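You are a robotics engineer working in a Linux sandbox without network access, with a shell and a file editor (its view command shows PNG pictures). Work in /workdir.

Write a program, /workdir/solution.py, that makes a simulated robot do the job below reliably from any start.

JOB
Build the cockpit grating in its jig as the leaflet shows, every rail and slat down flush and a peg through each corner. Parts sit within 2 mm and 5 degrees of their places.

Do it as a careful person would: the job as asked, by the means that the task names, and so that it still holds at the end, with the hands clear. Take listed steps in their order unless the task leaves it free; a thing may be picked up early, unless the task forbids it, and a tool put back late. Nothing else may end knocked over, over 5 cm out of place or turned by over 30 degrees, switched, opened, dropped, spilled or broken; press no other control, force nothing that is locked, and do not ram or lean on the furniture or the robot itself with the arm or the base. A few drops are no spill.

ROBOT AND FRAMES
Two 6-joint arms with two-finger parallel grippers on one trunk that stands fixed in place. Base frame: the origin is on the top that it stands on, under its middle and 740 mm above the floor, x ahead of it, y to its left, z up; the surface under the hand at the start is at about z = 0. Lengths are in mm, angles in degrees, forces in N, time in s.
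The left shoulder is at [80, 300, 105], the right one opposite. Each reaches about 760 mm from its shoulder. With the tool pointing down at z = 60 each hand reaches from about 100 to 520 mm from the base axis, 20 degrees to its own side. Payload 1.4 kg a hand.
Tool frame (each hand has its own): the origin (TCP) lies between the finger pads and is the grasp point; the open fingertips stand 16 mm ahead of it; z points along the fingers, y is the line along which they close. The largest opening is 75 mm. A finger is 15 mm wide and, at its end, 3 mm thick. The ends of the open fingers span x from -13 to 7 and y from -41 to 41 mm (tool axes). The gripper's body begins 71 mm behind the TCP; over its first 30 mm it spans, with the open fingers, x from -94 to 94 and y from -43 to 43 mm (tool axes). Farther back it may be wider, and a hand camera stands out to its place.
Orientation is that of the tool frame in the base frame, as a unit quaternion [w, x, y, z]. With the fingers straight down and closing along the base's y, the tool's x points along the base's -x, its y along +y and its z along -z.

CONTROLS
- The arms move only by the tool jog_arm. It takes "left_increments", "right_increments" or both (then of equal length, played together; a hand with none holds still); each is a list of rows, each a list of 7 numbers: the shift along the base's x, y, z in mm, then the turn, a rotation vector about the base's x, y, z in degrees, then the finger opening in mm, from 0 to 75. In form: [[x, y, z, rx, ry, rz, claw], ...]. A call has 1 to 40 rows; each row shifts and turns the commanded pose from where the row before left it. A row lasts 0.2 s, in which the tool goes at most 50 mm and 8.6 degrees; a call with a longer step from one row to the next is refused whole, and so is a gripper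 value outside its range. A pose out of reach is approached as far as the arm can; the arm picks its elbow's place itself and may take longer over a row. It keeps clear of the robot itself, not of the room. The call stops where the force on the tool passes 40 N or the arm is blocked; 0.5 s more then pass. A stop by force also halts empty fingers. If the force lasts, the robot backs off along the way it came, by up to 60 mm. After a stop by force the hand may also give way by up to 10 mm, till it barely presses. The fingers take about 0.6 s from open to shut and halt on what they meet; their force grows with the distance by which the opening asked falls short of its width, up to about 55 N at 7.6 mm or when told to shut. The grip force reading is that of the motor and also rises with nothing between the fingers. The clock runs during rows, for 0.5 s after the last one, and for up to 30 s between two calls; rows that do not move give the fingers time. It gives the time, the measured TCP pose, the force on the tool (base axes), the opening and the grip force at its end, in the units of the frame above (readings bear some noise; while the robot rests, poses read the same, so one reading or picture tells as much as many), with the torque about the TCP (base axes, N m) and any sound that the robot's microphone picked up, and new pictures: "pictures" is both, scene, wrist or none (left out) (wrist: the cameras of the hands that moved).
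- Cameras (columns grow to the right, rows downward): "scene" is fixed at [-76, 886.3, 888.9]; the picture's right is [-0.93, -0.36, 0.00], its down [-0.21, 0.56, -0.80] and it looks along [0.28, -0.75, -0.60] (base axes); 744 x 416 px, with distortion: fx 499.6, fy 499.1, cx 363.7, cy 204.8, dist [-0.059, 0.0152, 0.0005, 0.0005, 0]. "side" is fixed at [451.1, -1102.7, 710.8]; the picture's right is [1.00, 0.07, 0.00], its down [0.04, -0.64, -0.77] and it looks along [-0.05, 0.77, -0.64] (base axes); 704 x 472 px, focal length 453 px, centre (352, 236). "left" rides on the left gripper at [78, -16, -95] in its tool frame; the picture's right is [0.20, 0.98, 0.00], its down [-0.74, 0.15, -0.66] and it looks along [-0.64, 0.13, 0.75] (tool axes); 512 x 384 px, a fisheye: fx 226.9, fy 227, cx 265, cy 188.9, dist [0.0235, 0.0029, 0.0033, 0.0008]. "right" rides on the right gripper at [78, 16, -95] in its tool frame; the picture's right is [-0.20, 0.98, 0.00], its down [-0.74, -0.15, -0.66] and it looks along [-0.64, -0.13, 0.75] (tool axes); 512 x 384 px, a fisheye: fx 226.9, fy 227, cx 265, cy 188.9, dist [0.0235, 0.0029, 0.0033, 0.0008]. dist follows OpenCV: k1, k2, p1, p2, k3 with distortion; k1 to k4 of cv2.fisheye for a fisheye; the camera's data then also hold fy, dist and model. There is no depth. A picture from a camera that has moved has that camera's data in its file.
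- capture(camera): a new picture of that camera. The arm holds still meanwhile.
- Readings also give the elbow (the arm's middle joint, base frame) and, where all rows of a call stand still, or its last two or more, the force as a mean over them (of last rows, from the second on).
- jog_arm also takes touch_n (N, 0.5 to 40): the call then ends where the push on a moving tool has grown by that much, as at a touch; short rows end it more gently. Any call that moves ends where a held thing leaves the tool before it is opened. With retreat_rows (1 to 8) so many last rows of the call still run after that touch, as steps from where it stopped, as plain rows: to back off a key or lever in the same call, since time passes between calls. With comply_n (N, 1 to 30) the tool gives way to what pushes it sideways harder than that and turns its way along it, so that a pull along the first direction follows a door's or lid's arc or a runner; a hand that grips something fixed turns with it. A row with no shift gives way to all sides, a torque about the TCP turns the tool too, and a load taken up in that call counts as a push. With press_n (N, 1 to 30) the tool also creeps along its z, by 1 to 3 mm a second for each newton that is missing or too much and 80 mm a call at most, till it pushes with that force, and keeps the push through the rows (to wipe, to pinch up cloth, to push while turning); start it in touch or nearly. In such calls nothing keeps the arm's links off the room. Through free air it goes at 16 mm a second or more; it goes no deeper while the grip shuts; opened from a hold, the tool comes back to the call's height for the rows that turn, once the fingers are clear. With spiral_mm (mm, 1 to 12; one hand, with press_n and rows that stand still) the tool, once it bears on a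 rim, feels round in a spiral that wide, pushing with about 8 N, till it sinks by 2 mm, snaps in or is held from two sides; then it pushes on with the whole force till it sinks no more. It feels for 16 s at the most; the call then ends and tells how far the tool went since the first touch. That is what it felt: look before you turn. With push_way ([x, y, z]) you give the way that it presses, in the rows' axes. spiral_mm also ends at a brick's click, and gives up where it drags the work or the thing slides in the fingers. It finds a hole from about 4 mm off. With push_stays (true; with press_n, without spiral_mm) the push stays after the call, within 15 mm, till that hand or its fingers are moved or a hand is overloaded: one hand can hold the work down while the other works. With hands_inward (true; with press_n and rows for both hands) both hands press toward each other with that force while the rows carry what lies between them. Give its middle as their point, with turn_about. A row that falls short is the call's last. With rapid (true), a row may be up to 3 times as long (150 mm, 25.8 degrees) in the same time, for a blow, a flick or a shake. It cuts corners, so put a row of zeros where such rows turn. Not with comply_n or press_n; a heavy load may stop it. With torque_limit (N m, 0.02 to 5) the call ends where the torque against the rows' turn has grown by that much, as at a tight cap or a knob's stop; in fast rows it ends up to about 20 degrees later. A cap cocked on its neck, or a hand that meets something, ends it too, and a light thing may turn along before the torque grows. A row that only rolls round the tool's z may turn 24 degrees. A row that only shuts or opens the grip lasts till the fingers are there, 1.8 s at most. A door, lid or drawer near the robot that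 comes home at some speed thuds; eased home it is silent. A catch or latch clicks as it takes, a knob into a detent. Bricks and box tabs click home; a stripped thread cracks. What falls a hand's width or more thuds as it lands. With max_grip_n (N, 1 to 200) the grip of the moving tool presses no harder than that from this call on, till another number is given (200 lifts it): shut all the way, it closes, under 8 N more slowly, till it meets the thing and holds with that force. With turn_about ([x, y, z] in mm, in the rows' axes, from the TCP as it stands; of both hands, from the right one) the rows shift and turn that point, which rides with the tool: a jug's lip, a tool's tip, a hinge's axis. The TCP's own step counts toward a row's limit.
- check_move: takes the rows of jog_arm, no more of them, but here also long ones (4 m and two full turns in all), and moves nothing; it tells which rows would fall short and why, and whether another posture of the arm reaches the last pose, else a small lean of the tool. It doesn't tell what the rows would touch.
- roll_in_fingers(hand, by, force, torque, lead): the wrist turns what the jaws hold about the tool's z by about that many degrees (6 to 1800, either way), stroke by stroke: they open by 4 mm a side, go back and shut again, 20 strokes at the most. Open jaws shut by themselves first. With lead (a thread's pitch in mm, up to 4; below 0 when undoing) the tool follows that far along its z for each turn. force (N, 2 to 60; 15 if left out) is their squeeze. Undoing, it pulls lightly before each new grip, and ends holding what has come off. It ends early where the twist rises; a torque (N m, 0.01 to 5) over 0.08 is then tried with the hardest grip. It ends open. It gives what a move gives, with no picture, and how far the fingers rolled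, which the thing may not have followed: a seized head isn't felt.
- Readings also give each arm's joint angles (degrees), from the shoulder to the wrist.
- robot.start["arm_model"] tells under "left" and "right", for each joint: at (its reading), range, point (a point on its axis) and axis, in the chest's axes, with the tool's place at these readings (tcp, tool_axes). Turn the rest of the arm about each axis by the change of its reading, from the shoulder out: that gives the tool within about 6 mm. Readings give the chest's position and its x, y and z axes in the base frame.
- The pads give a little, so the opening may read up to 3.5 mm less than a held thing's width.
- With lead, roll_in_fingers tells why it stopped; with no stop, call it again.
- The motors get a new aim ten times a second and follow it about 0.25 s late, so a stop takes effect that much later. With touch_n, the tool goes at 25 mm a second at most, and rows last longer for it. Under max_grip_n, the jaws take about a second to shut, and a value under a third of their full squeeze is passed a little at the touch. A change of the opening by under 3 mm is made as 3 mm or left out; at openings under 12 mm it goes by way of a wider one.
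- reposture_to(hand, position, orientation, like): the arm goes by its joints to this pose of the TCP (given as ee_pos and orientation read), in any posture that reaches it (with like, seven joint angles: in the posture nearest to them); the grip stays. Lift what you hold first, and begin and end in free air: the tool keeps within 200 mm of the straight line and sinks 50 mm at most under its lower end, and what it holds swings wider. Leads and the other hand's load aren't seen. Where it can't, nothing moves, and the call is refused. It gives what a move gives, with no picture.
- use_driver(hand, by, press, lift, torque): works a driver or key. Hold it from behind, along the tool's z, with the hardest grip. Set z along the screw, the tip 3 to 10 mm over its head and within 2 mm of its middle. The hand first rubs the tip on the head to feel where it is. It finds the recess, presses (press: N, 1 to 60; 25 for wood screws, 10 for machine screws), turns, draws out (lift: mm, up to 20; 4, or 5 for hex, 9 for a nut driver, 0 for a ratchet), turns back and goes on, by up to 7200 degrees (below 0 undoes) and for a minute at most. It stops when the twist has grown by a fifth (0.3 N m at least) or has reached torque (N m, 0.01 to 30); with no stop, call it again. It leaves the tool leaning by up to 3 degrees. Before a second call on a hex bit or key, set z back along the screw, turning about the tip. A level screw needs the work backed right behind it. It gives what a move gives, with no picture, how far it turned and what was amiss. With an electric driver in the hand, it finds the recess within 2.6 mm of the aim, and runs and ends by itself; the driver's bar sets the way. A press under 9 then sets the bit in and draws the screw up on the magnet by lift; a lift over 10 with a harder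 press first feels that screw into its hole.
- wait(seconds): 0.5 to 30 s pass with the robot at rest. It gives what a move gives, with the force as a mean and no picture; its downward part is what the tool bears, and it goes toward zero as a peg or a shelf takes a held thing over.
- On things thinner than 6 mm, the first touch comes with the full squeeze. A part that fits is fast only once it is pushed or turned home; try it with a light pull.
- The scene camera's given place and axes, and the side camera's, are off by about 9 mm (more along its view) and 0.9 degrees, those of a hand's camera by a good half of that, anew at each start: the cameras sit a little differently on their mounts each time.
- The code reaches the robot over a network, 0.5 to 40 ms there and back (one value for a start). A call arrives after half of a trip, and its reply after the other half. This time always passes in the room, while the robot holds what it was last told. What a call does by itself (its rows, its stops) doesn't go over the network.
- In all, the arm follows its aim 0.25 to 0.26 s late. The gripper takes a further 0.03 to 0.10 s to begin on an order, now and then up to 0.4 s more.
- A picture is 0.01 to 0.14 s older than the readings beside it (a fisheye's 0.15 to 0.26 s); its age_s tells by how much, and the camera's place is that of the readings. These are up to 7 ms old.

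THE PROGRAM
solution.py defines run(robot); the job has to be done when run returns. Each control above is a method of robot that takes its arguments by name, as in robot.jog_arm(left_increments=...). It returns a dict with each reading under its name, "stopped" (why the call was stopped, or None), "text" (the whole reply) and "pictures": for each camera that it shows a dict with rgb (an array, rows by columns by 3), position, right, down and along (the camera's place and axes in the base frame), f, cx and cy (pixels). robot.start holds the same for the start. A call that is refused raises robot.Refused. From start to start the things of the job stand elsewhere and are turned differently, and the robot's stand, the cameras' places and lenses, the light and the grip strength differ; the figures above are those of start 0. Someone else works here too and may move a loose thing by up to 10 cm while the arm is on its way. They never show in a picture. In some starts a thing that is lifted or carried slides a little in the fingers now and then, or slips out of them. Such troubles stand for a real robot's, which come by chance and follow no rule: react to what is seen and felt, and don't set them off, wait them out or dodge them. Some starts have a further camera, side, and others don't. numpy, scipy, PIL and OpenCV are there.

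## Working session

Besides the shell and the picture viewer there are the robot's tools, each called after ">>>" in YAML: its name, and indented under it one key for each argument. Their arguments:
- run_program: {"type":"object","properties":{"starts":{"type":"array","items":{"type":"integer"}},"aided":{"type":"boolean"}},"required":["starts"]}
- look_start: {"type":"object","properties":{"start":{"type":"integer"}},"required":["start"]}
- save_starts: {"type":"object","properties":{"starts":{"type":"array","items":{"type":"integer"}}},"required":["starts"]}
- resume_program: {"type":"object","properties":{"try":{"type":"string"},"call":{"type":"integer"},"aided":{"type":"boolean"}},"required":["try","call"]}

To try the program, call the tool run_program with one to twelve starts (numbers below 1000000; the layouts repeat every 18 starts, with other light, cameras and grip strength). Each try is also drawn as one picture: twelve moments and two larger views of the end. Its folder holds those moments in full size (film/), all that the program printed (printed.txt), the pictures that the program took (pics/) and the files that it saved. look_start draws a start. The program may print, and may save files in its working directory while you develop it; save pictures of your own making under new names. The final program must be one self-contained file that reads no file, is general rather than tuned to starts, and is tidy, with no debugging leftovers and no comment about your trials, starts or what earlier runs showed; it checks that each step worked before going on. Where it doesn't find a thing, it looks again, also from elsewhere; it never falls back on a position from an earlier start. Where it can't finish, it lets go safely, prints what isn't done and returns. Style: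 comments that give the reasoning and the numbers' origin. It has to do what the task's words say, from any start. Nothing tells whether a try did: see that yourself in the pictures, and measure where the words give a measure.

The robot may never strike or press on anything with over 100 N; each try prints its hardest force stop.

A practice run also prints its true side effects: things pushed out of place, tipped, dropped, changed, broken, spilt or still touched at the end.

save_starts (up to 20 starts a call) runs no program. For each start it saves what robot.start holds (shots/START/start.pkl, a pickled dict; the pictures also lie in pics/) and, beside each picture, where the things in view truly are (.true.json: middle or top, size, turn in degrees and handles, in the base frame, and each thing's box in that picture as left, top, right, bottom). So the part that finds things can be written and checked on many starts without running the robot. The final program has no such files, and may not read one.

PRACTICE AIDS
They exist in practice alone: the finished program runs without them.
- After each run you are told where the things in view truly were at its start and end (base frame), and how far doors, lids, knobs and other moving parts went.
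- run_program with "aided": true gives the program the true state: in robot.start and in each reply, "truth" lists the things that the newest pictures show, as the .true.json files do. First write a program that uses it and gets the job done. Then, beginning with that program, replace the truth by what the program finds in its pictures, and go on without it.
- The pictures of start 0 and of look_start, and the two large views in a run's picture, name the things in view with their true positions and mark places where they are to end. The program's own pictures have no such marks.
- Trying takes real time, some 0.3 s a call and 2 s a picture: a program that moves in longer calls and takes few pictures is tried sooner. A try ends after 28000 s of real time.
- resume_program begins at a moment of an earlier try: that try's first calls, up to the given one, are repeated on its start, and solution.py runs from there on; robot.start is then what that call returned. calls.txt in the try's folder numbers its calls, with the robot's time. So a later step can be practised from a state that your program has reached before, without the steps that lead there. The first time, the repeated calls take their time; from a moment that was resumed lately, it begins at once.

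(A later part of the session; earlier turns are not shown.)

```bash
cd /workdir && cat src/45_search.py
```

```text
# ---------------------------------------------------------------- finding things

class Chart:
    """A grid over all of the bench that the arms can reach."""
    LOW, HIGH = np.array([-250.0, -1150]), np.array([1000.0, 1150])

    def __init__(self, cell):
        self.cell, self.size = cell, tuple(((self.HIGH - self.LOW) / cell).astype(int))

    def xy(self):
        return self.LOW + self.cell * np.moveaxis(np.indices(self.size), 0, -1)

    def index(self, points):
        cells = np.nan_to_num((points[..., :2] - self.LOW) / self.cell + 0.5).astype(int)
        return cells[..., 0].clip(0, self.size[0] - 1), cells[..., 1].clip(0, self.size[1] - 1)

    def fill(self, image, points, value):
        """Set the cells under the convex hull of these points."""
        corners = ((points[:, :2] - self.LOW) / self.cell * 16)[:, ::-1].round().astype(np.int32)
        return cv2.fillConvexPoly(image, cv2.convexHull(corners), float(value), shift=4)

    def outline(self, points):
        return self.fill(np.zeros(self.size, np.uint8), points, 1) > 0

    def grow(self, image, by):
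        size = 2 * round(by / self.cell) + 1
        disc = cv2.getStructuringElement(cv2.MORPH_ELLIPSE, (size, size))
        return cv2.dilate(image.astype(np.float32), disc).astype(image.dtype)

    def paint(self, views, stuff, heights, screens=()):
        """For each cell how much it looks like this stuff at all of these heights; 0.5 where unseen.

        What stands upright covers its cell at each height, whereas its slanted image beside the cell
        doesn't. Near views from above count most. Screens are tall things that hide the bench.
        """
        total, weights = np.zeros(self.size), np.zeros(self.size)
        for view in views:
            near = np.nonzero(np.hypot(*np.moveaxis(self.xy - view.eye[:2], -1, 0)) < 1.9 * view.eye[2])
            value, weight = 1.0, 1.0
            for z in heights:
                points = np.c_[self.xy[near], np.full(len(near[0]), z)]
                pixels = view.project(points)
                value = np.minimum(value, look_up(view.stuff[stuff], pixels) / 255)
                weight = weight * ramp(view.margin(pixels), 2, 6)
            distance = np.linalg.norm(points - view.eye, axis=1)
            if screens:
                weight *= cast(screens, view.eye, (points - view.eye) / distance[:, None])[2] < 0
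            weight *= (view.eye[2] / distance) ** 3 * (350 / distance) ** 2
            total[near] += weight * value
            weights[near] += weight
        return (total + 0.5e-3) / (weights + 1e-3)

    def match(self, layers, centres, template, angles):
        """Lay a template on each centre at each angle; the best score (0 to 1) of each, and its pose.

        A template's rows are x, y, layer and weight, which is negative where the layer is to be empty.
        """
        cells = np.flatnonzero(centres)
        weights = (template[:, 3] / np.abs(template[:, 3]).sum()).astype(np.float32)
        flat = np.array(layers, np.float32).ravel() - 0.5
        scores = np.zeros((len(angles), len(cells)))
        for row, angle in zip(scores, angles):
            steps = (template[:, :2] @ rot_z(angle)[:2, :2].T / self.cell).round()
            offsets = (steps @ [self.size[1], 1] + template[:, 2] * centres.size).astype(int)
            row += 0.5 + flat.take(cells[:, None] + offsets, mode="clip") @ weights
        places = np.c_[self.xy.reshape(-1, 2)[cells], 0 * cells]
        return scores.max(0), pose(rot_z(angles[scores.argmax(0)]), places)


def group(xs, ys, weight, layer=0):
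    """Rows of a template that share this weight."""
    points = np.array(list(itertools.product(xs, ys)), float)
    return np.c_[points, np.tile([layer, weight / len(points)], (len(points), 1))]


def oblong(length, width, gap):
    """The template of an oblong whose edges are tested `gap` inside and outside."""
    x, y, both = length / 2, width / 2, np.array([-1, 1])
    along, across = np.linspace(gap - x, x - gap, 14), np.linspace(gap - y, y - gap, 3)
    return np.concatenate([group(along, across, 0.3), group(along, both * (y + gap), -0.3),
                           *(group(both * (x + k * gap), across, -np.sign(k) * 0.1) for k in (-2.5, -1, 1, 2.5))])


def disc(radius):
    ring = Dowel.ring(np.arange(8) * np.pi / 4)[:, :2]
    return np.concatenate([np.c_[ring * radius * share, np.tile([0, weight], (8, 1))]
                           for share, weight in ((0, 0.5), (0.45, 1), (1.7, -1.2))])


def sight_jig(view):
    """How well one view shows the jig's board, and where it seems to lie."""
    chart = Chart(8.0)
    board = chart.paint([view], IS_PALE, [BOARD_TOP])
    centres = cv2.blur(board, (15, 15)) > 0.6
    if not centres.any():
        return 0.0, None
    scores, poses = chart.match([board], centres, oblong(*2 * SHAPES[JIG].hi[:2], 16), np.arange(-90, 90, 3) * DEG)
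    return scores.max(), poses[scores.argmax()]


def align_jig(view, T):
    """Tilt and shift the jig till its board covers the pale pixels, by breeding from the best draws.

    An uncalibrated camera is some degrees off, too far for the edges to be told from their neighbours'.
    """
    v, u = (k * 5 for k in np.nonzero(view.free[::5, ::5] > 3))
    rays = view.rays(np.c_[u, v])

    def inside(poses, rays):
        """How far within the board's outline each ray meets its plane."""
        eye, rays = apply(inverse(poses), view.eye)[..., None, :], rays @ poses[..., :3, :3]
        at = eye + rays * (BOARD_TOP - eye[..., 2:]) / np.minimum(rays[..., 2:], -1e-3)
        return (SHAPES[JIG].hi[:2] - np.abs(at[..., :2])).min(-1)

    near = np.abs(inside(T, rays)) < 60
    pale = view.stuff[IS_PALE][v[near], u[near]] / 255 - 0.4
    rng = np.random.default_rng(0)
    scale = spread(5, [20, 20, 25])
    mean, covariance = np.zeros(6), np.diag(scale ** 2)
    for _ in range(14):
        draws = rng.multivariate_normal(mean, covariance, 300)
        poses = T @ pose(rot_x(draws[:, 0]) @ rot_y(draws[:, 1]) @ rot_z(draws[:, 2]), draws[:, 3:])
        best = np.argsort(((draws / scale) ** 2).sum(1) - ramp(inside(poses, rays[near]), -5, 5) @ pale)[:45]
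        covariance = (draws[best] - mean).T @ (draws[best] - mean) / len(best)
        mean = draws[best].mean(0)
    return poses[best[0]]


ON_THE_BENCH = spread([0.03, 0.03, 2.5], [3, 3, 0.1])
# The pictures bear out 0.7 to 1 of the edges of a thing that is there, and up to 0.45 of one that isn't.
SURE = 0.55


def calibrate_on_jig(scene, views):
    """Find the jig and, from it, both arms' errors."""
    sightings = [sight_jig(view) for view in views]
    for k in np.argsort([-score for score, _ in sightings]):
        view, (score, T) = views[k], sightings[k]
        if score < 0.72:
            break
        T = align_jig(view, T)
        trial = Thing(JIG, T)
        if confirm(scene, [view], trial, spread(1.5, [4, 4, 10])) < 0.5:
            continue
        if not scene.jig:
            scene.add(Thing(JIG, pose(rot_z(heading(T)), T[:3, 3] * [1, 1, 0])), ON_THE_BENCH * [1, 1, 10, 30, 30, 1])
        jig = scene.jig
        seen = inverse(view.T) @ trial.T @ pose(rot_z(np.pi * (trial.T[:3, 0] @ jig.T[:3, 0] < 0)))
        for _ in range(2):
            view.reset()
            scene.place_roughly(view, jig, view.T @ seen, spread(2.0, 8.0))
        scene.observe(view, tries=2)


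def confirm(scene, views, thing, doubt):
    """Fit a supposed thing to the views that show it best; the share of its edges that they bear out."""
    covariance, matched, count = np.diag(doubt ** 2), 0.0, 0
    others = [other for other in scene.things if other.kind != JIG or thing.kind != JIG]
    for view in sorted(views, key=lambda view: -view.sight_of(thing))[:3]:
        T = view.T
        edges = view.best_fit([thing], block_diag(np.diag(spread(0.1, 0.7) ** 2), covariance), [*others, thing])
        view.T = T
        if edges:
            covariance = edges.covariance[6:, 6:]
            share, n = edges.agreement(thing)
            matched, count = matched + share * n, count + n
    return matched / (count + 5)


def find_leaflet(scene, views):
    """The card leans back, so its template has a row of points on each of several levels."""
    chart, levels = Chart(8.0), np.array([12, 60, 110, 160])
    ground = np.maximum(chart.paint(views, IS_BENCH, [0]), chart.grow(chart.outline(scene.jig.corners), 8))
    layers = [chart.paint(views, IS_PAPER, [z]) for z in levels] + [ground]
    half, back = SHAPES[LEAFLET].hi[1], levels * LEAFLET_LEAN[0, 2] / LEAFLET_LEAN[2, 2]
    along, beside = np.linspace(15 - half, half - 15, 12), np.array([-20 - half, 20 + half])
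    template = np.concatenate([group([x], ys, weight, k) for k, x in enumerate(back)
                               for ys, weight in ((along, 1), (beside, -0.7))]
                              + [group([-12], along, 1, len(levels)), group([12], along, -1, len(levels))])
    centres = (layers[0] > 0.5) & chart.grow(layers[-1] > 0.6, 30)
    if centres.any():
        scores, poses = chart.match(layers, centres, template, np.arange(0, 360, 3) * DEG)
        if scores.max() > 0.66:
            # The template is least sure of the card's place along its length.
            trials = [Thing(LEAFLET, poses[scores.argmax()] @ shift(y=y) @ LEAFLET_LEAN) for y in (0, 20, -20)]
            shares = [confirm(scene, views, trial, spread([0.3, 0.3, 2], [8, 10, 1])) for trial in trials]
            scene.add(trials[np.argmax(shares)], spread(0.4, [3, 3, 1]))


def find_bench(scene, views):
    """The outline of the blue patch round the jig. The benches next to it hold wooden things too."""
    chart = Chart(8.0)
    blue = (chart.paint(views, IS_BENCH, [0], scene.of_kind(LEAFLET)) > 0.7) | chart.outline(scene.jig.corners)
    blue = ~chart.grow(~blue, 8)
    _, labels, stats, _ = cv2.connectedComponentsWithStats(blue.astype(np.uint8))
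    largest = labels == 1 + stats[1:, cv2.CC_STAT_AREA].argmax()
    scene.bench = cv2.convexHull(chart.xy[largest].astype(np.float32))[:, 0]


def hole_is_dark(views, rack, x):
    """An empty hole shows under half of the brightness of the wood beside it, a peg in it more."""
    points, trial = apply(rack.T, np.array([[x, 0, 20], [x - 14, 0, 20], [x + 14, 0, 20]])), Thing(PEG, rack.T @ shift(x))
    ratios, weights = [0.0], [0.05]
    for view in views:
        hole, *beside = look_up(view.rgb[..., 1], view.project(points)).astype(float)
        ratios.append(min(1, hole / max(*beside, 1)))
        weights.append(view.sight_of(trial) ** 3 * (view.margin(view.project(points)).min() > 3))
    return np.average(ratios, weights=weights) < 0.55


def find_parts(scene, views):
    """Look for the things of the kit that are absent, in what the known ones leave unexplained.

    Returns the places where something wooden seems to be that couldn't be made out.
    """
    chart, screens, unclear = Chart(2.5), scene.of_kind(LEAFLET), []
    board, bench = chart.outline(scene.jig.corners), chart.outline(scene.bench)
    stops = np.any([chart.outline(apply(scene.jig.T, box_corners(lo, hi)))
                    for lo, hi in zip(SHAPES[JIG].los[1:], SHAPES[JIG].his[1:])], axis=0)

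    def candidates(postures, heights, on_bench, on_board, least):
        """Score, kind, size, place and the resting poses of that size, for all that matches a template."""
        layer = np.where(board, chart.paint(views, on_board, np.add(heights, BOARD_TOP)),
                         chart.paint(views, on_bench, heights, screens))
        known = chart.grow(np.any([stops, ~bench] + [chart.outline(thing.corners) for thing in scene.things
                                                     if thing.kind != JIG], axis=0), 3)
        layer[known] = np.minimum(layer[known], 0.4)
        centres = (layer > 0.55) & ~known
        for kind, rests in postures.items() if centres.any() else ():
            sizes = [tuple(np.ptp(Thing(kind, T).corners, axis=0)[:2].round()) for T in rests]
            for size in set(sizes):
                template = oblong(*size, 4.0 if size[1] > 15 else 3.0) if size[0] > size[1] else disc(size[0] / 2)
                scores, poses = chart.match([layer], centres, template, np.arange(0, 180, 2.5) * DEG)
                poses[:, 2, 3] = BOARD_TOP * board[centres]
                options = [T for T, own in zip(rests, sizes) if own == size]
                yield from ((score, kind, size, T, options) for score, T in zip(scores, poses) if score > least)

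    def search(found, near, lead, doubt):
        found = sorted(found, key=lambda entry: -entry[0])
        while found:
            # All kinds and postures near the best match that it doesn't lead by much are its rivals.
            best, kind, _, T, options = found[0]
            patch, rivals = chart.grow(chart.outline(Thing(kind, T @ options[0]).corners), near), {}
            here = [patch[chart.index(entry[3][:3, 3])] for entry in found]
            for score, kind, size, T, options in itertools.compress(found, here):
                if score > best - lead:
                    rivals.setdefault((kind, size), [Thing(kind, T @ rest) for rest in options])
            trials = sum(rivals.values(), [])
            shares = [confirm(scene, views, trial, doubt) + 0.04 * (trial.T[2, 2] > 0.9) for trial in trials]
            winner, sure = trials[np.argmax(shares)], max(shares) > SURE
            if sure:
                scene.add(winner, ON_THE_BENCH)
            else:
                unclear.append(winner.centre)
            found = [entry for entry, inside in zip(found, here)
                     if scene.absent(entry[1]) and not (inside and (sure or entry[1:3] in rivals))]

    flat = {kind: resting_poses(kind) for kind in (*BARS, RACK) if scene.absent(kind)}
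    if flat:
        search(candidates(flat, (5, 15), IS_WOOD, IS_TEAK, 0.75), 5, 0.05, ON_THE_BENCH)
    for rack, x in itertools.product(scene.of_kind(RACK), RACK_HOLES):
        peg = Thing(PEG, rack.T @ shift(x, 0, RACK_FLOOR))
        if scene.absent(PEG) and all(other.distance(peg.centre[None]) > 3 for other in scene.of_kind(PEG)):
            if not hole_is_dark(views, rack, x):
                scene.add(peg, ON_THE_BENCH)
    if scene.absent(PEG):
        standing, lying = resting_poses(PEG)
        search([*candidates({PEG: [standing]}, (7, 17, 27), IS_WOOD, IS_TEAK, 0.68),
                *candidates({PEG: [lying]}, (6,), IS_PALE, IS_STREAK, 0.78)], 12, 1, ON_THE_BENCH * [1, 1, 4, 2, 2, 1])
    return [place for place in unclear if min(thing.distance(place[None]) for thing in scene.things) > 5]


def mark_new_teak(scene, view):
    """Teak that no known thing accounts for speaks for another bar, any other colour against it, the rest neither way."""
    v, u = np.indices(view.hidden.shape)[:, ::2, ::2]
    materials = cast(scene.things, view.eye, view.rays(np.c_[u.ravel(), v.ravel()]))[1] // len(SHADES)
    known = np.isin(materials, (TEAK, RED)).reshape(u.shape).astype(np.uint8)
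    known = cv2.resize(cv2.dilate(known, np.ones((3, 3), np.uint8)), view.hidden.shape[::-1])
    view.stuff[IS_NEW] = np.minimum(view.stuff[IS_TEAK], 255 - 127 * known)


def lowered(room, places, half_length):
    """The poses in which level bars at these places come to bear on something on both sides of their middle."""
    along = np.linspace(8, half_length - 10, 8)
    left, right = (room.coarse[room.COARSE.index(apply(places, np.outer(along, [sign, 0, 0])))] for sign in (-1, 1))
    slopes = ((right[:, None] - left[..., None]) / (along + along[:, None])).reshape(len(places), -1)
    heights = np.repeat(left, len(along), 1) + slopes * np.repeat(along, len(along))
    bearing = np.arange(len(places)), heights.argmax(1)
    return shift(z=heights[bearing]) @ places @ pose(rot_y(-np.arctan(slopes[bearing])))


def likely_rests(scene, evidence, level, kind):
    """Bars of this kind, with each face up, in the six places that the evidence on each level speaks for most."""
    room, chart, half = Room(scene), Room.COARSE, SHAPES[kind].hi[0]
    # Its middle is among the places with the most evidence within half its length.
    near = cv2.GaussianBlur(np.maximum(evidence, 0).mean(0), (0, 0), half / 2 / chart.cell)
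    middles = chart.xy.reshape(-1, 2)[np.argsort(-near.ravel())[:2000]]
    core = np.array(list(itertools.product(np.linspace(3 - half, half - 3, 20), (-7, 7), (4, 16))))
    poses, scores = [], []
    for angle in np.arange(0, 180, 3) * DEG:
        flat = pose(rot_z(angle), np.c_[middles, np.zeros(len(middles))])
        # The generous map also lifts a bar that only lies close beside something.
        poses.append(np.r_[flat, lowered(room, flat, half)])
        points = apply(poses[-1], core)
        levels = (points[..., 2] / level).round().astype(int).clip(0, len(evidence) - 1)
        scores.append(evidence[(levels, *chart.index(points))].mean(1))
    poses, scores = np.concatenate(poses), np.concatenate(scores)
    ends = apply(poses, np.array([[-half, 0, 0], [half, 0, 0]]))
    for _ in range(6):
        best = scores.argmax()
        if scores[best] > 0.02:
            yield from (Thing(kind, poses[best] @ rest) for rest in resting_poses(kind))
        scores[np.linalg.norm(ends - ends[best], axis=2).max(1) < 16] = 0


def find_fallen(scene, views):
    """Look for a bar that was dropped, and so may lie across other things."""
    chart, level = Room.COARSE, 5
    for view in views:
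        mark_new_teak(scene, view)
    evidence = np.array([chart.paint(views, IS_NEW, [z], scene.of_kind(LEAFLET)) for z in range(0, 80, level)]) - 0.5
    evidence[-1] = evidence[:, ~chart.outline(scene.bench)] = -0.5
    trials = [trial for kind in filter(scene.absent, BARS) for trial in likely_rests(scene, evidence, level, kind)]
    shares = [confirm(scene, views, trial, spread([3, 3, 2.5], 3.5)) for trial in trials]
    # Among so many trials, a wrong one can borrow more of its neighbours' edges.
    if trials and max(shares) > SURE + 0.1:
        scene.add(trials[np.argmax(shares)], spread(1.0, 1.5))
```

```bash
cd /workdir && sed -n 1,260p src/70_job.py
```

```text
# ---------------------------------------------------------------- the job

HOVER = 55.0                       # over a grip or a seat: the highest thing, a seated peg, stands 46 mm high
OUTWARD = {"left": 1, "right": -1}


def parked(hand):
    """Folded and turned away from the other arm's work."""
    return np.array([80 * OUTWARD[hand], -10, 10, -10, 0, 0]) * DEG


class Job:
    """Does one step at a time, always the one that the scene as last seen calls for."""

    def __init__(self, robot):
        self.robot, self.scene = robot, Scene()
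        self.arms = {hand: Arm(robot, self.scene.calibrations[hand]) for hand in HANDS}
        self.planner = Planner(self.scene)
        # Places where something went missing or couldn't be made out.
        self.leads = []
        # The trip under way, and the tool pose at which its part was taken.
        self.trip, self.origin = None, None
        self.active, self.goal = None, None
        self.surveys, self.setbacks, self.setbacks_checked = 0, 0, 0
        # Whether a part that is missing was dropped, whether the bench was surveyed since it went missing,
        # and whether the grating was checked since it was last touched.
        self.dropped, self.searched, self.checked = False, False, True
        self.proud = []
        self.finger_pictures = {hand: [robot.start["pictures"][hand]["rgb"]] for hand in HANDS}

    # ------------------------------------------------------------ moving

    def rise(self, arm):
        """Go straight up till fingers and load are above all that stands on the bench."""
        points = apply(arm.hold, arm.load.thing.box) if arm.load else TIP[None]
        height = HOVER + 5 - apply(arm.tool, points)[:, 2].min()
        if height > 8:
            start = arm.tool
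            arm.follow([arm.joints(arm.raised(start, share * height)) for share in (0.2, 0.4, 0.7, 1)], 14)

    def travel(self, arm, goal, claw=None):
        if self.active not in (None, arm):
            self.park(self.active)
        self.active, self.goal = arm, arm.calibration.tool(goal)
        self.rise(arm)
        arm.drift = np.eye(4)
        opening = arm.opening if claw is None else max(claw, arm.opening)
        arm.follow(Room(self.scene).route(arm, goal, opening / 2, self.planner.rng), claw=claw)

    def hover(self, arm, tool, claw=None):
        """Go to a little above a tool pose."""
        try:
            self.travel(arm, arm.calibration.joints(arm.raised(tool, HOVER)), claw)
        finally:
            self.goal = tool

    def park(self, arm):
        self.travel(arm, parked(arm.hand))
        self.active = None

    # ------------------------------------------------------------ looking

    def look(self, arm, slack=1.0, tries=1):
        """Learn from a picture. Parts that should be plain to see but aren't are given up, to be sought anew."""
        view = arm.view()
        if not (self.scene.observe(view, arm.load, tries, slack) or self.scene.observe(view, arm.load, 4, 3 * slack)):
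            view.reset()
        arm.drift = view.T @ inverse(arm.calibration.camera(arm.q, arm.way))
        for thing in self.scene.of_kind(*SEATS):
            if thing.seat is None and view.lacks(thing):
                self.lose(thing)
        return view

    def lose(self, thing):
        if thing in self.scene.things:
            self.scene.remove(thing)
        self.leads.append(thing.centre)
        self.searched = False

    def look_round(self, place, count, tries=1):
        """Views of a place from one side after another."""
        for hand, q in self.planner.viewpoints(place, count):
            self.travel(self.arms[hand], q, claw=0)
            yield self.look(self.arms[hand], tries=tries)

    def look_before_acting(self, arm):
        self.look(arm)
        if self.leads:
            raise Mishap("something has been moved")

    def learn_fingers(self, arm):
        """Tie the camera to the fingers, once pictures against different backgrounds show both tips."""
        pictures = self.finger_pictures[arm.hand]
        arm.grip(75)
        view = arm.view()
        pictures.append(view.rgb)
        tips = find_fingertips(pictures, view.lens, arm.calibration.mount(), arm.opening) if len(pictures) > 2 else None
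        if tips is not None:
            self.scene.learn_mount(arm.hand, view.lens, tips, arm.opening)
            del self.finger_pictures[arm.hand]

    def sweep(self, arm):
        """Eight pictures straight down from 350 mm, round the arm's base; each survey takes them from other places."""
        views, out, offset = [], OUTWARD[arm.hand], (0, 15, -15)[self.surveys % 3]
        for side, turn in ((1, 85), (1, 40), (1, -5), (1, -50), (-1, -45), (-1, 0), (-1, 45), (-1, 90)):
            q = np.array([(turn + offset) * out, 10, -8, -6, 36 * side * out, -90 * side * out]) * DEG
            if self.scene.bench is None:
                arm.follow([q])
            else:
                self.travel(arm, q)
            if arm.hand in self.finger_pictures and len(views) >= 2:
                self.learn_fingers(arm)
            # Shut fingers hide far less.
            if arm.claw:
                arm.grip(0)
            views.append(arm.view())
        return views

    def first_survey(self):
        """Before anything is known, the arms move only high above the bench."""
        scene, views = self.scene, []
        for arm in self.arms.values():
            arm.follow([np.r_[arm.q[0], np.array([10, -8, -6]) * DEG, arm.q[4:]], parked(arm.hand)])
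        for arm in self.arms.values():
            views += self.sweep(arm)
            arm.follow([parked(arm.hand)])
        self.surveys += 1
        for view in views:
            view.reset()
        calibrate_on_jig(scene, views)
        if scene.jig:
            for view in sorted(views, key=lambda view: -view.sight_of(scene.jig)):
                scene.observe(view, tries=2)
            for view in views:
                view.reset()
            find_leaflet(scene, views)
            find_bench(scene, views)
            self.leads = find_parts(scene, views)
            # Each part, seen from several sides, improves the calibration far from the jig.
            for view in views:
                scene.observe(view)

    def survey(self):
        views = [view for arm in self.arms.values() for view in self.sweep(arm)]
        self.surveys, self.searched = self.surveys + 1, True
        for view in views:
            self.scene.observe(view, tries=2)
        if self.scene.absent(LEAFLET):
            find_leaflet(self.scene, views)
        self.leads = find_parts(self.scene, views)

    def inspect(self, place):
        """Look for absent parts round a place."""
        views = []
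        for view in self.look_round(place * [1, 1, 0], 3):
            views.append(view)
            if len(views) == 2 and not self.dropped:
                find_parts(self.scene, views)
                if not any(map(self.scene.absent, SEATS)):
                    return
        # The search for flat parts would mistake a bar that lies on others, so it comes second.
        if self.dropped and any(map(self.scene.absent, BARS)):
            find_fallen(self.scene, views)
        find_parts(self.scene, views)

    # ------------------------------------------------------------ handling

    def fetch(self, trip):
        arm, thing = self.arms[trip.hand], trip.thing

        def goal():
            return thing.T @ trip.turn @ trip.grip

        def opening():
            costs, gaps = Room(self.scene, thing).rate(arm.hand, goal()[None], trip.width)
            if not np.isfinite(costs[0]):
                raise Mishap("there is less room for the hand than it seemed")
            return trip.width + 2 * gaps[0]

        self.hover(arm, goal(), opening())
        # It may have been nudged since it was last seen.
        self.scene.loosen(thing, ON_THE_BENCH / 2)
        self.look_before_acting(arm)
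        arm.glide(arm.raised(goal(), 26), 15, within=3)
        self.look_before_acting(arm)
        claw = opening()
        if claw != arm.claw:
            arm.grip(claw)
        # The fingers' gap is what the hand may be off by as it passes the part's top.
        arm.glide(arm.raised(goal(), 20), 8, within=(claw - trip.width) / 5)
        arm.glide(goal(), 7, within=2, corrections=2)
        if arm.miss(goal()) > 5:
            raise Mishap("the fingers were held up")
        arm.grip(0)
        # The pads give by up to 3.5 mm.
        if not -4 < arm.opening - trip.width < 3:
            arm.grip(claw)
            self.lose(thing)
            raise Mishap("the grip missed")
        # The squeeze has centred the part and squared it with the pads.
        planned = inverse(trip.grip)
        twist = twist_between(planned, inverse(arm.tool) @ thing.T @ trip.turn, TIP) * [0, 1, 0, 1, 0, 1]
        self.scene.remove(thing)
        self.trip, self.origin = trip, arm.tool
        arm.load = Load(thing, arm.calibration.mount(), motion(twist, TIP) @ planned, trip.width)
        self.rise(arm)
        self.look(arm)

    def deliver(self, arm):
        """Take the load to its seat or a step nearer; failing that to any free spot, crooked as it may be held."""
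        planner, trip = self.planner, self.trip._replace(shun=(*self.leads, *self.trip.shun))
        choice = planner.destination(arm, trip, 2 if trip.seats else 8)
        if not choice:
            places, values, _ = planner.onward(Room(self.scene), arm.load.thing.kind, 900, False)
            seats = len(planner.open_seats(arm.load.thing.kind))
            trip = trip._replace(places=places[seats:], values=np.minimum(values[seats:], 50), seats=[])
            choice = (planner.destination(arm, trip, 8)
                      or planner.destination(arm, trip._replace(lean=trip.lean @ trip.grip @ arm.hold), 15))
        if not choice:
            self.put_back(arm)
        elif choice.seat is None:
            self.set_down(arm, choice.place, choice.gap)
        else:
            self.put_in(arm, *choice)

    def put_back(self, arm):
        self.planner.failures.append((arm.hand, self.origin))
        self.set_down(arm, self.origin @ arm.hold, 4)

    def bring(self, arm, place):
        self.hover(arm, place @ inverse(arm.hold))
        self.look(arm)

    def let_go(self, arm, gap, T, doubt):
        """Open the fingers on a part that then rests about at T, and look at it from above."""
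        thing, width = arm.load.thing, arm.load.width
        arm.load, thing.T = None, T
        self.scene.add(thing, doubt)
        if abs(arm.tool[2, 1]) < 0.5:
            arm.relax()
            arm.grip(width + 2 * gap)
        else:
            # One finger lies under the part, and would tip it back if it rose. So the hand bears
            # down, opens a little and is drawn back level, while the upper finger tips the part on.
            start, end = arm.tool, shift(*-35 * unit(arm.tool[:2, 2])) @ arm.tool
            arm.work([(start, apply(start, TIP), (0, 0, -3), 3)])
            arm.grip(width + 2.5)
            arm.work([(end, apply(end, TIP), (0, 0, -2), 9)])
        self.rise(arm)
        return self.look(arm)

    def set_down(self, arm, place, gap):
        known, thing = len(self.leads), arm.load.thing
        self.bring(arm, place)
        if len(self.leads) > known:
            raise Mishap("something has been moved")
        tool = place @ inverse(arm.hold)
        arm.glide(arm.raised(tool, 8), 14, within=3)
        arm.work([(shift(z=-1) @ tool, apply(tool, TIP), (0, 0, force), 3) for force in (0, -1.5)])
        self.let_go(arm, gap, shift(*((arm.tool @ arm.hold)[:2, 3] - place[:2, 3])) @ place, ON_THE_BENCH)
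```

```bash
cd /workdir && sed -n 261,500p src/70_job.py; cat src/65_fitting.py
```

```text
        # What was let go at a slant has fallen some way or other.
        if 0.001 < abs(place[2, 2]) < 0.999 and thing in self.scene.things:
            self.lose(thing)

    # ------------------------------------------------------------ seating

    def misfit(self, thing, number):
        """By how much a part's corners, or the ends of a peg's axis, are off their places in a seat."""
        points = thing.box * [0, 0, 1] if thing.kind == PEG else thing.box
        seats = SEATS[thing.kind][number] @ GRIPS[thing.kind].turns
        offsets = apply(inverse(self.scene.jig.T) @ thing.T, points) - apply(seats, points)
        return offsets[np.abs(offsets).sum((1, 2)).argmin()]

    def mirrors(self, arm, place):
        """The signs with which there is room for the fitting, those first that suit the grip and the arm's reach."""
        kind, grip = arm.load.thing.kind, inverse(arm.hold)
        costs = self.planner.fitting(Room(self.scene), arm.hand, kind, place[None], grip)[0]
        # With the low end on the grip's side, the press has less leverage to pivot the part in the fingers.
        costs += [across < 0 if kind == PEG else along * apply(grip, TIP)[0] > 0 for along, across in MIRRORS[kind]]
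        return [MIRRORS[kind][k] for k in np.argsort(costs, kind="stable") if np.isfinite(costs[k])]

    @staticmethod
    def run_steps(arm, place, steps):
        arm.work([(place @ offset @ inverse(arm.hold), (place @ offset)[:3, 3], place[:3, :3] @ force, rows)
                  for offset, force, rows in steps])

    def work_in(self, arm, place, mirror):
        steps, thing = fitting_steps(arm.load.thing.kind, *mirror), arm.load.thing
        # The tilted part's low corner hangs below its middle.
        touch = steps[0][0]
        dip = -(thing.box @ touch[:3, :3].T)[:, 2].min()
        arm.glide(arm.raised(place @ touch @ inverse(arm.hold), dip + 10), 12, within=2.5)
        self.look(arm)
        if mirror not in self.mirrors(arm, place):
            return
        arm.glide(arm.raised(place @ touch @ inverse(arm.hold), dip + 3), 6, within=1.3)
        self.run_steps(arm, place, [(touch, np.zeros(3), 3), *steps])
        # Turning by two fifths of a circle, each sweep crosses the hole.
        for k in range(10 if thing.kind == PEG else 0):
            if not 5 < (inverse(place) @ arm.tool @ arm.hold)[2, 3] < HALF + 5:
                self.run_steps(arm, place, steps[-1:] if k else [])
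                break
            self.run_steps(arm, place, as_steps(pry(k * 0.8 * np.pi)))

    def put_in(self, arm, place, gap, number):
        thing, seat = arm.load.thing, inverse(self.scene.jig.T) @ place
        seat[2, 3] += BOARD_TOP - apply(seat, thing.box)[:, 2].min()
        self.bring(arm, self.scene.jig.T @ seat)
        self.checked = False
        for mirror in (self.mirrors(arm, self.scene.jig.T @ seat) * 3)[:3]:
            self.work_in(arm, self.scene.jig.T @ seat, mirror)
            # Under strain the joints' play puts the hand some millimetres off its readings.
            self.look(arm, slack=6)
            # A bar with one end on an edge has its middle at least 3.2 mm up. The fingertips
            # may meet the rail before a peg is quite down.
            x, y, z = self.misfit(thing, number).mean(0)
            if np.hypot(x, y) < 9 and z < (6.5 if thing.kind == PEG else 2.6):
                view = self.let_go(arm, gap, self.scene.jig.T @ seat, spread(0.7, [1, 1, 2]))
                if not self.accept(thing, number, [view]):
                    self.review({thing: number})
                return
            arm.relax()
            arm.drift = np.eye(4)
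            self.rise(arm)
        # It is to be set down and gripped afresh.
        self.trip.values[:len(self.trip.seats)] = np.inf
        self.setbacks += 0.5
        raise Mishap("the part doesn't go in")

    def accept(self, thing, number, views):
        """Count a part as seated if it is seen flush; the jig's play is then all that it can be off by."""
        offsets = self.misfit(thing, number)
        shares, counts = np.array([view.agreement(thing) for view in views]).reshape(-1, 2).T
        seen = thing in self.scene.things and shares @ counts / (counts.sum() + 3) > 0.4
        if not (seen and np.abs(offsets[:, :2]).max() < 3 and offsets[:, 2].max() < 1.8):
            return False
        seats = self.scene.jig.T @ SEATS[thing.kind][number] @ GRIPS[thing.kind].turns
        thing.T, thing.seat = seats[np.abs((seats - thing.T) * [50, 50, 50, 1]).sum((1, 2)).argmin()], number
        self.scene.tie(thing, self.scene.jig, spread([0.05, 0.05, 0.15], [0.3, 0.3, 0.1]))
        return True

    def review(self, seats):
        """Measure these parts in their seats afresh and press home what stands proud. Returns those that still do."""
        for pressing in (False, True, True):
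            for thing, number in seats.items():
                if pressing:
                    self.press(thing, number)
                if thing in self.scene.things:
                    self.scene.loosen(thing, spread([0.7, 0.7, 0.2], [0.4, 0.4, 2.5]))
            middle = np.mean([thing.centre for thing in seats], axis=0)
            views = list(self.look_round(middle, 2 + (len(seats) > 4), tries=3))
            seats = {thing: number for thing, number in seats.items()
                     if not self.accept(thing, number, views) and thing in self.scene.things}
            if not seats:
                break
        return list(seats)

    def press(self, thing, number):
        """Press on a peg, or on the full wood near a bar's higher end, with the shut fingers."""
        offsets = self.misfit(thing, number)
        if np.abs(offsets[:, :2]).max() > 5 or offsets[:, 2].max() < 1:
            return
        tops = np.array([[0, 0, 0], [0, 0, PEG_LENGTH]] if thing.kind == PEG
                        else [[x * 1.5 * PITCH, 10 - thing.shape.hi[1], BAR_HEIGHT] for x in (-1, 1)])
        top = max(apply(thing.T, tops), key=lambda point: point[2])
        for hand in sorted(HANDS, key=lambda hand: np.linalg.norm(top - ARM_BASE[hand])):
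            tools = self.planner.hook_poses(Room(self.scene), hand, top[None] + [0, 0, 5])
            if tools is not None:
                arm = self.arms[hand]
                self.hover(arm, tools[0], claw=0)
                self.look(arm)
                arm.glide(tools[0], 10, within=1.5)
                arm.work([(shift(z=-5) @ tools[0], top, (0, 0, force), 4) for force in (0, -12, -12, 0)])
                return

    def check_grating(self):
        """Work on one part can lift another. What stays up is taken out again, unless later parts lie on it."""
        seated = [thing for thing in self.scene.things if thing.seat is not None]
        self.proud = self.review({thing: thing.seat for thing in seated}) if seated else []
        self.checked = True
        for thing in self.proud:
            if thing.kind == max((other.kind for other in seated), key=list(SEATS).index):
                thing.seat = None

    # ------------------------------------------------------------ the whole

    def swing(self, push):
        """Hook a part with the shut fingers and draw it to where it can be gripped."""
        arm, thing = self.arms[push.hand], push.thing
        self.hover(arm, thing.T @ push.tools[0], claw=0)
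        self.look_before_acting(arm)
        arm.glide(arm.raised(thing.T @ push.tools[0], 22), 12, within=3)
        self.look_before_acting(arm)
        tools = thing.T @ push.tools
        arm.glide(arm.raised(tools[0], 5), 7, within=2.5)
        thing.T = push.end
        self.lose(thing)
        # Pressing harder than 2 N rolls the bar over.
        arm.work([(T, apply(T, TIP), (0, 0, -1.0), 4) for T in tools])
        arm.glide(arm.raised(blend(tools[-1], tools[-2], 0.5), 12), 8)

    def unseated(self, *kinds):
        return [thing for thing in self.scene.of_kind(*kinds) if thing.seat is None]

    def plans(self, kind):
        """Ways to bring one part of this kind nearer to its seat, the plainest first; None for those that fail."""
        planner, things = self.planner, self.unseated(kind)
        # What lies loose on the jig or across other parts is in the way of all else.
        for thing in filter(self.scene.in_the_way, self.unseated(*SEATS)):
            yield planner.trip([thing], seating=thing.kind == kind) or planner.righting([thing])
        if things:
            yield planner.trip(things) or planner.righting(things)
            yield planner.trip(things, 12 * DEG, seating=False) or planner.righting(things, 12 * DEG)
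            # A standing peg would be knocked over by a push, so that is the very last resort.
            yield planner.push([thing for thing in things if kind != PEG or abs(thing.T[2, 2]) < 0.7])
            yield planner.clearing(things)
            yield planner.trip(things, 22 * DEG, seating=False) or planner.push(things)

    def advance(self, kind):
        plan = next(filter(None, self.plans(kind)), None)
        if isinstance(plan, Trip):
            self.fetch(plan)
        elif plan:
            self.swing(plan)
        else:
            # No way is left: the parts may be other than they seemed.
            self.setbacks += 1
            for thing in self.unseated(kind):
                self.lose(thing)
            self.searched = False

    def step(self):
        """Do what is next. False when all is done or nothing more can be."""
        absent = any(map(self.scene.absent, SEATS))
        kind = next(filter(self.planner.open_seats, SEATS), None)
        self.dropped &= absent
        if not self.scene.jig:
            self.first_survey()
            return self.surveys < 3 or self.scene.jig
        if self.active and self.active.load:
            self.deliver(self.active)
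        elif self.leads:
            place = self.leads.pop()
            if absent:
                self.inspect(place)
        elif self.setbacks > 6:
            return False
        elif absent and not self.searched:
            self.survey()
        elif not self.checked and (not kind or self.setbacks > self.setbacks_checked):
            self.setbacks_checked = self.setbacks
            self.check_grating()
        elif kind:
            self.advance(kind)
        else:
            return False
        return True

    def recover(self):
        """After a mishap: note a dropped part, back off from a stop, and keep the next plan from repeating the move."""
        arm = self.active
        if arm and arm.load and arm.opening < arm.load.width - 5:
            arm.load.thing.T = arm.tool @ arm.hold
            self.lose(arm.load.thing)
            arm.load, self.dropped = None, True
        elif arm and not self.leads:
            self.planner.failures.append((arm.hand, self.goal))
        if arm:
            with contextlib.suppress(Mishap):
                arm.back_off()

    def attempt(self, action, *arguments):
        try:
            return action(*arguments)
        except (Mishap, self.robot.Refused):
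            self.recover()
            return True

    def run(self):
        # The job takes about 50 steps when nothing goes wrong.
        for _ in range(200):
            if not self.attempt(self.step):
                break
        for _ in range(4):
            if self.active:
                self.attempt(self.put_back if self.active.load else self.park, self.active)
        left = [f"{len(self.planner.open_seats(kind))} x {kind} to fit" for kind in SEATS if self.planner.open_seats(kind)]
        left += [f"a {thing.kind} isn't seen to be flush" for thing in self.proud if thing.seat is not None]
        print("Not done: " + ", ".join(left) if left else "The grating is built.")


def run(robot):
    Job(robot).run()
# ---------------------------------------------------------------- how a part is worked into its seat
# The joints have under half a millimetre of play and no lead-in, and the arm is good to one or
# two. So a part comes down tilted and a little to one side, till its low edge hangs in the opening;
# is pushed across till that edge meets the wall; and is levelled against the wall.
# A step is the part's x, y, z, roll and pitch from its seat, the force on it, and the rows it takes.

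ASIDE, PRESS, SHOVE = 4.0, 4.0, 6.0


def into_corner(ends, sides, roll, pitch):
    """For a bar whose ends meet their walls at the height `ends`, and then its sides at `sides`."""
    return [(ASIDE, ASIDE, ends, roll, -pitch, 0, 0, -PRESS, 3),
            (0, ASIDE, ends - 2, roll, -pitch, -SHOVE, 0, -PRESS, 4),
            (0, ASIDE, sides + 1, roll, 0, -0.6 * SHOVE, 0, -PRESS, 4),
            (0, 0, sides, roll, 0, 0, -SHOVE, -PRESS, 4),
            (0, 0, sides - 3, 0, 0, 0, -SHOVE, -PRESS, 4),
            (0, 0, 0, 0, 0, 0, -0.4 * SHOVE, -6, 3)]


def wiggle(height, sideways, down):
    """Press, with a sideways force that goes round, to free what hangs on an edge."""
    return [(0, 0, height, 0, 0, sideways * np.cos(a), sideways * np.sin(a), -down, 2) for a in np.arange(5) * np.pi / 2]


STOP_HEIGHT, HALF = STOP_TOP - BOARD_TOP, BAR_HEIGHT / 2
FITTING = {
    LONG_RAIL: into_corner(STOP_HEIGHT, STOP_HEIGHT, 7, 1),
    SHORT_RAIL: into_corner(HALF, STOP_HEIGHT, 0, 1.5),
    # A bearer's body finds its way between the short rails while it hangs free; then its tongues seek the pockets.
    BEARER: [(ASIDE, 6.5, BAR_HEIGHT - 1, 0, -3, 0, 0, 0, 2),
             (0, 6.5, BAR_HEIGHT - 1, 0, -3, -4, 0, 0, 4),
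             (0, 6.5, HALF + 4, 0, 0, -3, 0, -1, 5),
             (0, 6, HALF + 1, 11, 0, 0, 0, -6, 5),
             (0, 0, HALF, 11, 0, 0, -8, -6, 6),
             (0, 0, HALF - 3, 0, 0, 0, -8, -6, 5),
             (0, 0, 0, 0, 0, 0, -0.4 * SHOVE, -6, 3)],
    # A slat finds the bearers' notches first, and then slides along in them till its own notches drop over the bearers.
    SLAT: [(ASIDE, ASIDE, BAR_HEIGHT, 8, 0, 0, 0, -PRESS, 3),
           (ASIDE, 0, BAR_HEIGHT - 1, 8, 0, 0, -SHOVE, -PRESS, 4),
           (ASIDE, 0, BAR_HEIGHT - 4, 0, 0, 0, -SHOVE, -PRESS, 4),
           (ASIDE, 0, HALF + 4.5, 0, -5.5, 0, -0.3 * SHOVE, -2.5, 4),
           (0, 0, HALF + 4, 0, -5.5, -SHOVE, 0, -2.5, 6),
           (0, 0, HALF - 3, 0, 0, -0.6 * SHOVE, 0, -PRESS, 5),
           (0, 0, 0, 0, 0, 0, 0, -6, 3)],
    PEG: [(3.5, 0, BAR_HEIGHT - 0.5, 0, -13, 0, 0, -PRESS, 3),
          (0, 0, BAR_HEIGHT - 1, 0, -13, -4, 0, -PRESS, 4),
          (0, 0, BAR_HEIGHT - 4, 0, 0, -3, 0, -0.7 * PRESS, 5),
          (0, 0, HALF + 3, 0, 0, 0, 0, 0, 3),
          (0, 0, HALF - 1, 0, 0, 0, 0, -2, 2),
          (0, 0, 0, 0, 0, 0, 0, -PRESS, 4)]}
# The signs by which a fitting may be mirrored. A short rail has a wall only on its inner side till it is nearly down.
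MIRRORS = {kind: list(itertools.product((1, -1), (-1,) if kind == SHORT_RAIL else (1, -1))) for kind in FITTING}


def pry(angle):
    """Take a peg from the upper rail's hole into the lower one's, which may be a millimetre to one side.

    It leans by the 3 degrees that the upper hole allows and is pushed across, upper rail and all, with
    its low edge ahead. That edge catches in the lower hole, which a level foot would skate over.
    """
    x, y = np.cos(angle), np.sin(angle)
    return [(0, 0, HALF - 1.5, -3 * y, 3 * x, 4 * x, 4 * y, -2, 5), (0, 0, HALF - 5, -1.5 * y, 1.5 * x, 2 * x, 2 * y, -3, 2)]


def as_steps(rows, along=1, across=1):
    """Offsets from the seat, forces and rows, mirrored by these two signs."""
    rows = np.array(rows) * [along, across, 1, across, along, along, across, 1, 1]
    return [(pose(rot_y(row[4] * DEG) @ rot_x(row[3] * DEG), row[:3]), row[5:8], int(row[8])) for row in rows]


def fitting_steps(kind, along, across):
    """The first step is where the part touches down."""
    if kind == PEG:
        # A peg has no length or width, so its second sign stands for a quarter turn of the way in.
        turn = pose(rot_z((1 - across) * np.pi / 4))
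        return [(turn @ offset @ inverse(turn), turn[:3, :3] @ force, rows)
                for offset, force, rows in as_steps(FITTING[PEG], along)]
    return as_steps(FITTING[kind] + wiggle(0, 4, 9) + [(0, 0, 0, 0, 0, 0, 0, -5, 2)], along, across)
```

```bash
cd /workdir && cat src/50_arm.py
```

```text
# ---------------------------------------------------------------- driving an arm

class Mishap(Exception):
    """A step didn't go as planned; the job goes on from what is then seen."""


class Arm:
    """One arm: what it was told, what it reads and what it holds.

    The joints are springs with dry friction. A joint that moves trails its `aim` by its
    friction, and it gives under weight; that `sag` is learnt on the way.
    """
    PLAY = 0.12 * DEG                                              # a joint's smallest useful step
    STIFFNESS = np.array([80, 80, 80, 10, 10, 10]) * 1e3           # N mm a radian, from pressing on the jig

    def __init__(self, robot, calibration):
        self.robot, self.calibration, self.hand = robot, calibration, calibration.hand
        self.reply = robot.start
        self.q = read_joints(self.reply, self.hand)
        self.aim, self.way, self.sag = self.q.copy(), np.zeros(6), np.zeros(6)
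        self.claw, self.load, self.retreat = min(self.opening, 75.0), None, None
        # By how much the last picture showed the hand to be off its calibrated pose; it holds nearby.
        self.drift = np.eye(4)

    @property
    def opening(self):
        return self.reply[self.hand + "_grip_width"]

    @property
    def tool(self):
        return self.drift @ self.calibration.tool(self.q, self.way)

    @property
    def hold(self):
        """The load's pose in the tool frame."""
        return self.calibration.mount() @ self.load.grasp

    def joints(self, T):
        """The readings at this tool pose, once the backlash is taken up on the way there."""
        T = inverse(self.drift) @ T
        step = self.calibration.joints(T, self.way) - self.q
        return self.calibration.joints(T, np.where(np.abs(step) > self.PLAY, np.sign(step), self.way))

    def friction(self, q):
        """How far each joint trails a slow aim; the shoulder's friction grows with the torque on it."""
        torque = abs(self.calibration.gravity_torque(q)[0] + Calibration.MEAN_TORQUE[0])
        return np.array([0.22, 0.21 + 0.05 * torque, 0.37, 0.25, 0.3, 0.22]) * DEG

    def lift(self, q):
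        """What to add to an aim against the weight of the arm and of its load."""
        if not self.load:
            return self.sag
        middle = apply(self.calibration.tool(q) @ self.hold, self.load.thing.middle)
        return self.sag + self.strain(q, middle, (0, 0, self.load.weight))

    def play(self, aims, claw=None):
        """Run a row for each of these commanded joint angles."""
        if not np.isfinite(aims).all():
            raise Mishap("a pose is out of reach")
        self.claw = self.claw if claw is None else float(claw)
        chain = [self.aim]
        for aim in np.clip(aims, JOINT_MIN - 1.5 * DEG, JOINT_MAX + 1.5 * DEG):
            chain += list(np.linspace(chain[-1], aim, 2 + int(self.length([chain[-1], aim], 46, 8)[0]))[1:])
        for first in range(0, len(chain) - 1, 40):
            chunk = chain[first:first + 41]
            rows = [[*twist[3:].tolist(), *(twist[:3] / DEG).tolist(), self.claw] for twist in self.twists(chunk)]
            self.reply = self.robot.jog_arm(**{self.hand + "_increments": rows})
            self.follow_backlash(np.array(chunk), read_joints(self.reply, self.hand))
            cut_short = self.reply["stopped"] or re.search("out of reach|would meet", self.reply["text"])
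            # After a stop the robot goes on from where it is.
            self.aim = self.q.copy() if cut_short else chunk[-1]
            if self.load and self.opening < self.load.width - 5:
                raise Mishap(f"the {self.load.thing.kind} slipped out")
            if cut_short:
                self.retreat = chain[max(0, first + np.abs(chunk - self.q).max(1).argmin() - 2)]
                raise Mishap("the arm was stopped")

    def back_off(self):
        """After a stop, go back a little along the way that led to it."""
        retreat, self.retreat = self.retreat, None
        if retreat is not None:
            self.follow([retreat], 12)

    def twists(self, points):
        poses = forward(self.hand, np.array(points))
        return np.array([twist_between(a, b, a[:3, 3]) for a, b in zip(poses, poses[1:])])

    def length(self, points, stride, turn):
        """How many rows of so many millimetres and degrees each step between these joint angles takes."""
        return (np.linalg.norm(self.twists(points).reshape(-1, 2, 3), axis=2) / [turn * DEG, stride]).max(1)

    def follow_backlash(self, aims, end):
        """Note the sense in which each joint moved last on its way to `end`."""
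        trail, slack = [self.q], 1.8 * self.friction(end)
        for aim in aims[1:-1] - self.lift(end):
            trail.append(np.clip(trail[-1], aim - slack, aim + slack))
        for step in np.diff([*trail, end], axis=0):
            self.way = np.clip(self.way + step / self.PLAY, -1, 1)
        self.q = end

    def paced(self, points, stride):
        """Joint angles along a polyline, one for each row, eased at both ends."""
        points = np.array([self.q, *points])
        fine = np.concatenate([np.linspace(a, b, 8, endpoint=False) for a, b in zip(points, points[1:])] + [points[-1:]])
        along = np.r_[0, np.cumsum(self.length(fine, stride, min(6.5, stride / 3)) + 1e-9)]
        pace = np.r_[0.4, np.ones(max(0, int(along[-1] - 0.5))), 0.75, 0.35]
        return np.array([np.interp(np.cumsum(pace) / pace.sum() * along[-1], along, joint) for joint in fine.T]).T

    def follow(self, points, stride=38.0, claw=None):
        """Go along a polyline of joint angles through free air, with each aim ahead by the friction."""
        if not np.isfinite(points).all():
            raise Mishap("a pose is out of reach")
        aims, q, sense, lead = [], self.q, np.zeros(6), self.aim - self.q
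        for goal in self.paced(points, stride):
            sense = np.where(np.abs(goal - q) > self.PLAY, np.sign(goal - q), sense)
            q = np.where(sense * (goal - q) > 0, goal, q)
            aims.append(q + np.where(sense, self.lift(goal) + self.friction(goal) * sense, lead))
        # The joints creep on for most of a second, and a picture is a quarter of a second old.
        self.play(aims + aims[-1:] * 2, claw)
        # Most of a miss is stick and slip, which doesn't recur.
        self.sag += 0.3 * np.abs(sense) * np.clip(q - self.q, -DEG, DEG)

    def glide(self, T, stride=12.0, within=np.inf, corrections=3):
        """Go straight to a tool pose, and correct till the fingertips are within so many millimetres of it."""
        start = self.tool
        self.follow([self.joints(blend(start, T, share)) for share in (1 / 3, 2 / 3, 1)], stride)
        for _ in range(corrections):
            if self.miss(T) > within:
                self.follow([self.joints(T)], stride)

    def miss(self, T):
        """How far the fingertips, or the corners of the load, are from where they would be at this tool pose."""
        points = apply(self.hold, self.load.thing.box) if self.load else TIP[None]
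        return np.linalg.norm(apply(self.tool, points) - apply(T, points), axis=1).max()

    def strain(self, q, point, force):
        """What to add to an aim so that the hand, staying at q, pushes with this force at this point."""
        frames = links(self.hand, q)
        point = apply(frames[-1] @ inverse(self.calibration.tool(q)), point)
        return np.array([T[:3, axis] @ np.cross(point - T[:3, 3], force)
                         for T, axis in zip(frames, (2, 1, 1, 1, 0, 2))]) / self.STIFFNESS

    def work(self, steps):
        """Go through steps in touch with something: each a tool pose, a point, the force there, and its rows."""
        aims, last, lead = [self.aim], self.q, self.aim - self.q - self.lift(self.q)
        for T, point, force, rows in steps:
            q = self.joints(T)
            strain = self.strain(q, point, force)
            # The lead over a joint's friction changes sides as far as the joint is to move or push the other way.
            friction = self.friction(q)
            lead = np.clip(lead + 3 * (q - last + strain), -friction, friction)
            aims += list(np.linspace(aims[-1], q + self.lift(q) + lead + strain, rows + 1)[1:])
            last = q
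        self.play(aims[1:])

    def relax(self):
        """Stop pushing."""
        self.play(np.linspace(self.aim, self.q + self.lift(self.q), 3)[1:])

    def grip(self, claw):
        self.play([self.aim], claw)

    def raised(self, T, height):
        """This tool pose lifted, and leant outward as little as the arm's reach demands."""
        tip = apply(T, TIP)
        axis = unit(np.cross(tip - ARM_BASE[self.hand], [0, 0, 1]))
        poses = np.array([shift(z=height) @ motion(np.r_[axis * lean * DEG, 0, 0, 0], tip) @ T for lean in range(40)])
        return poses[np.argmax(np.minimum(self.calibration.spare(self.joints(poses)), DEG))]

    def view(self):
        picture = self.robot.capture(camera=self.hand)["pictures"][self.hand]
        return View(picture, self.calibration, self.q, self.way, self.opening)
```

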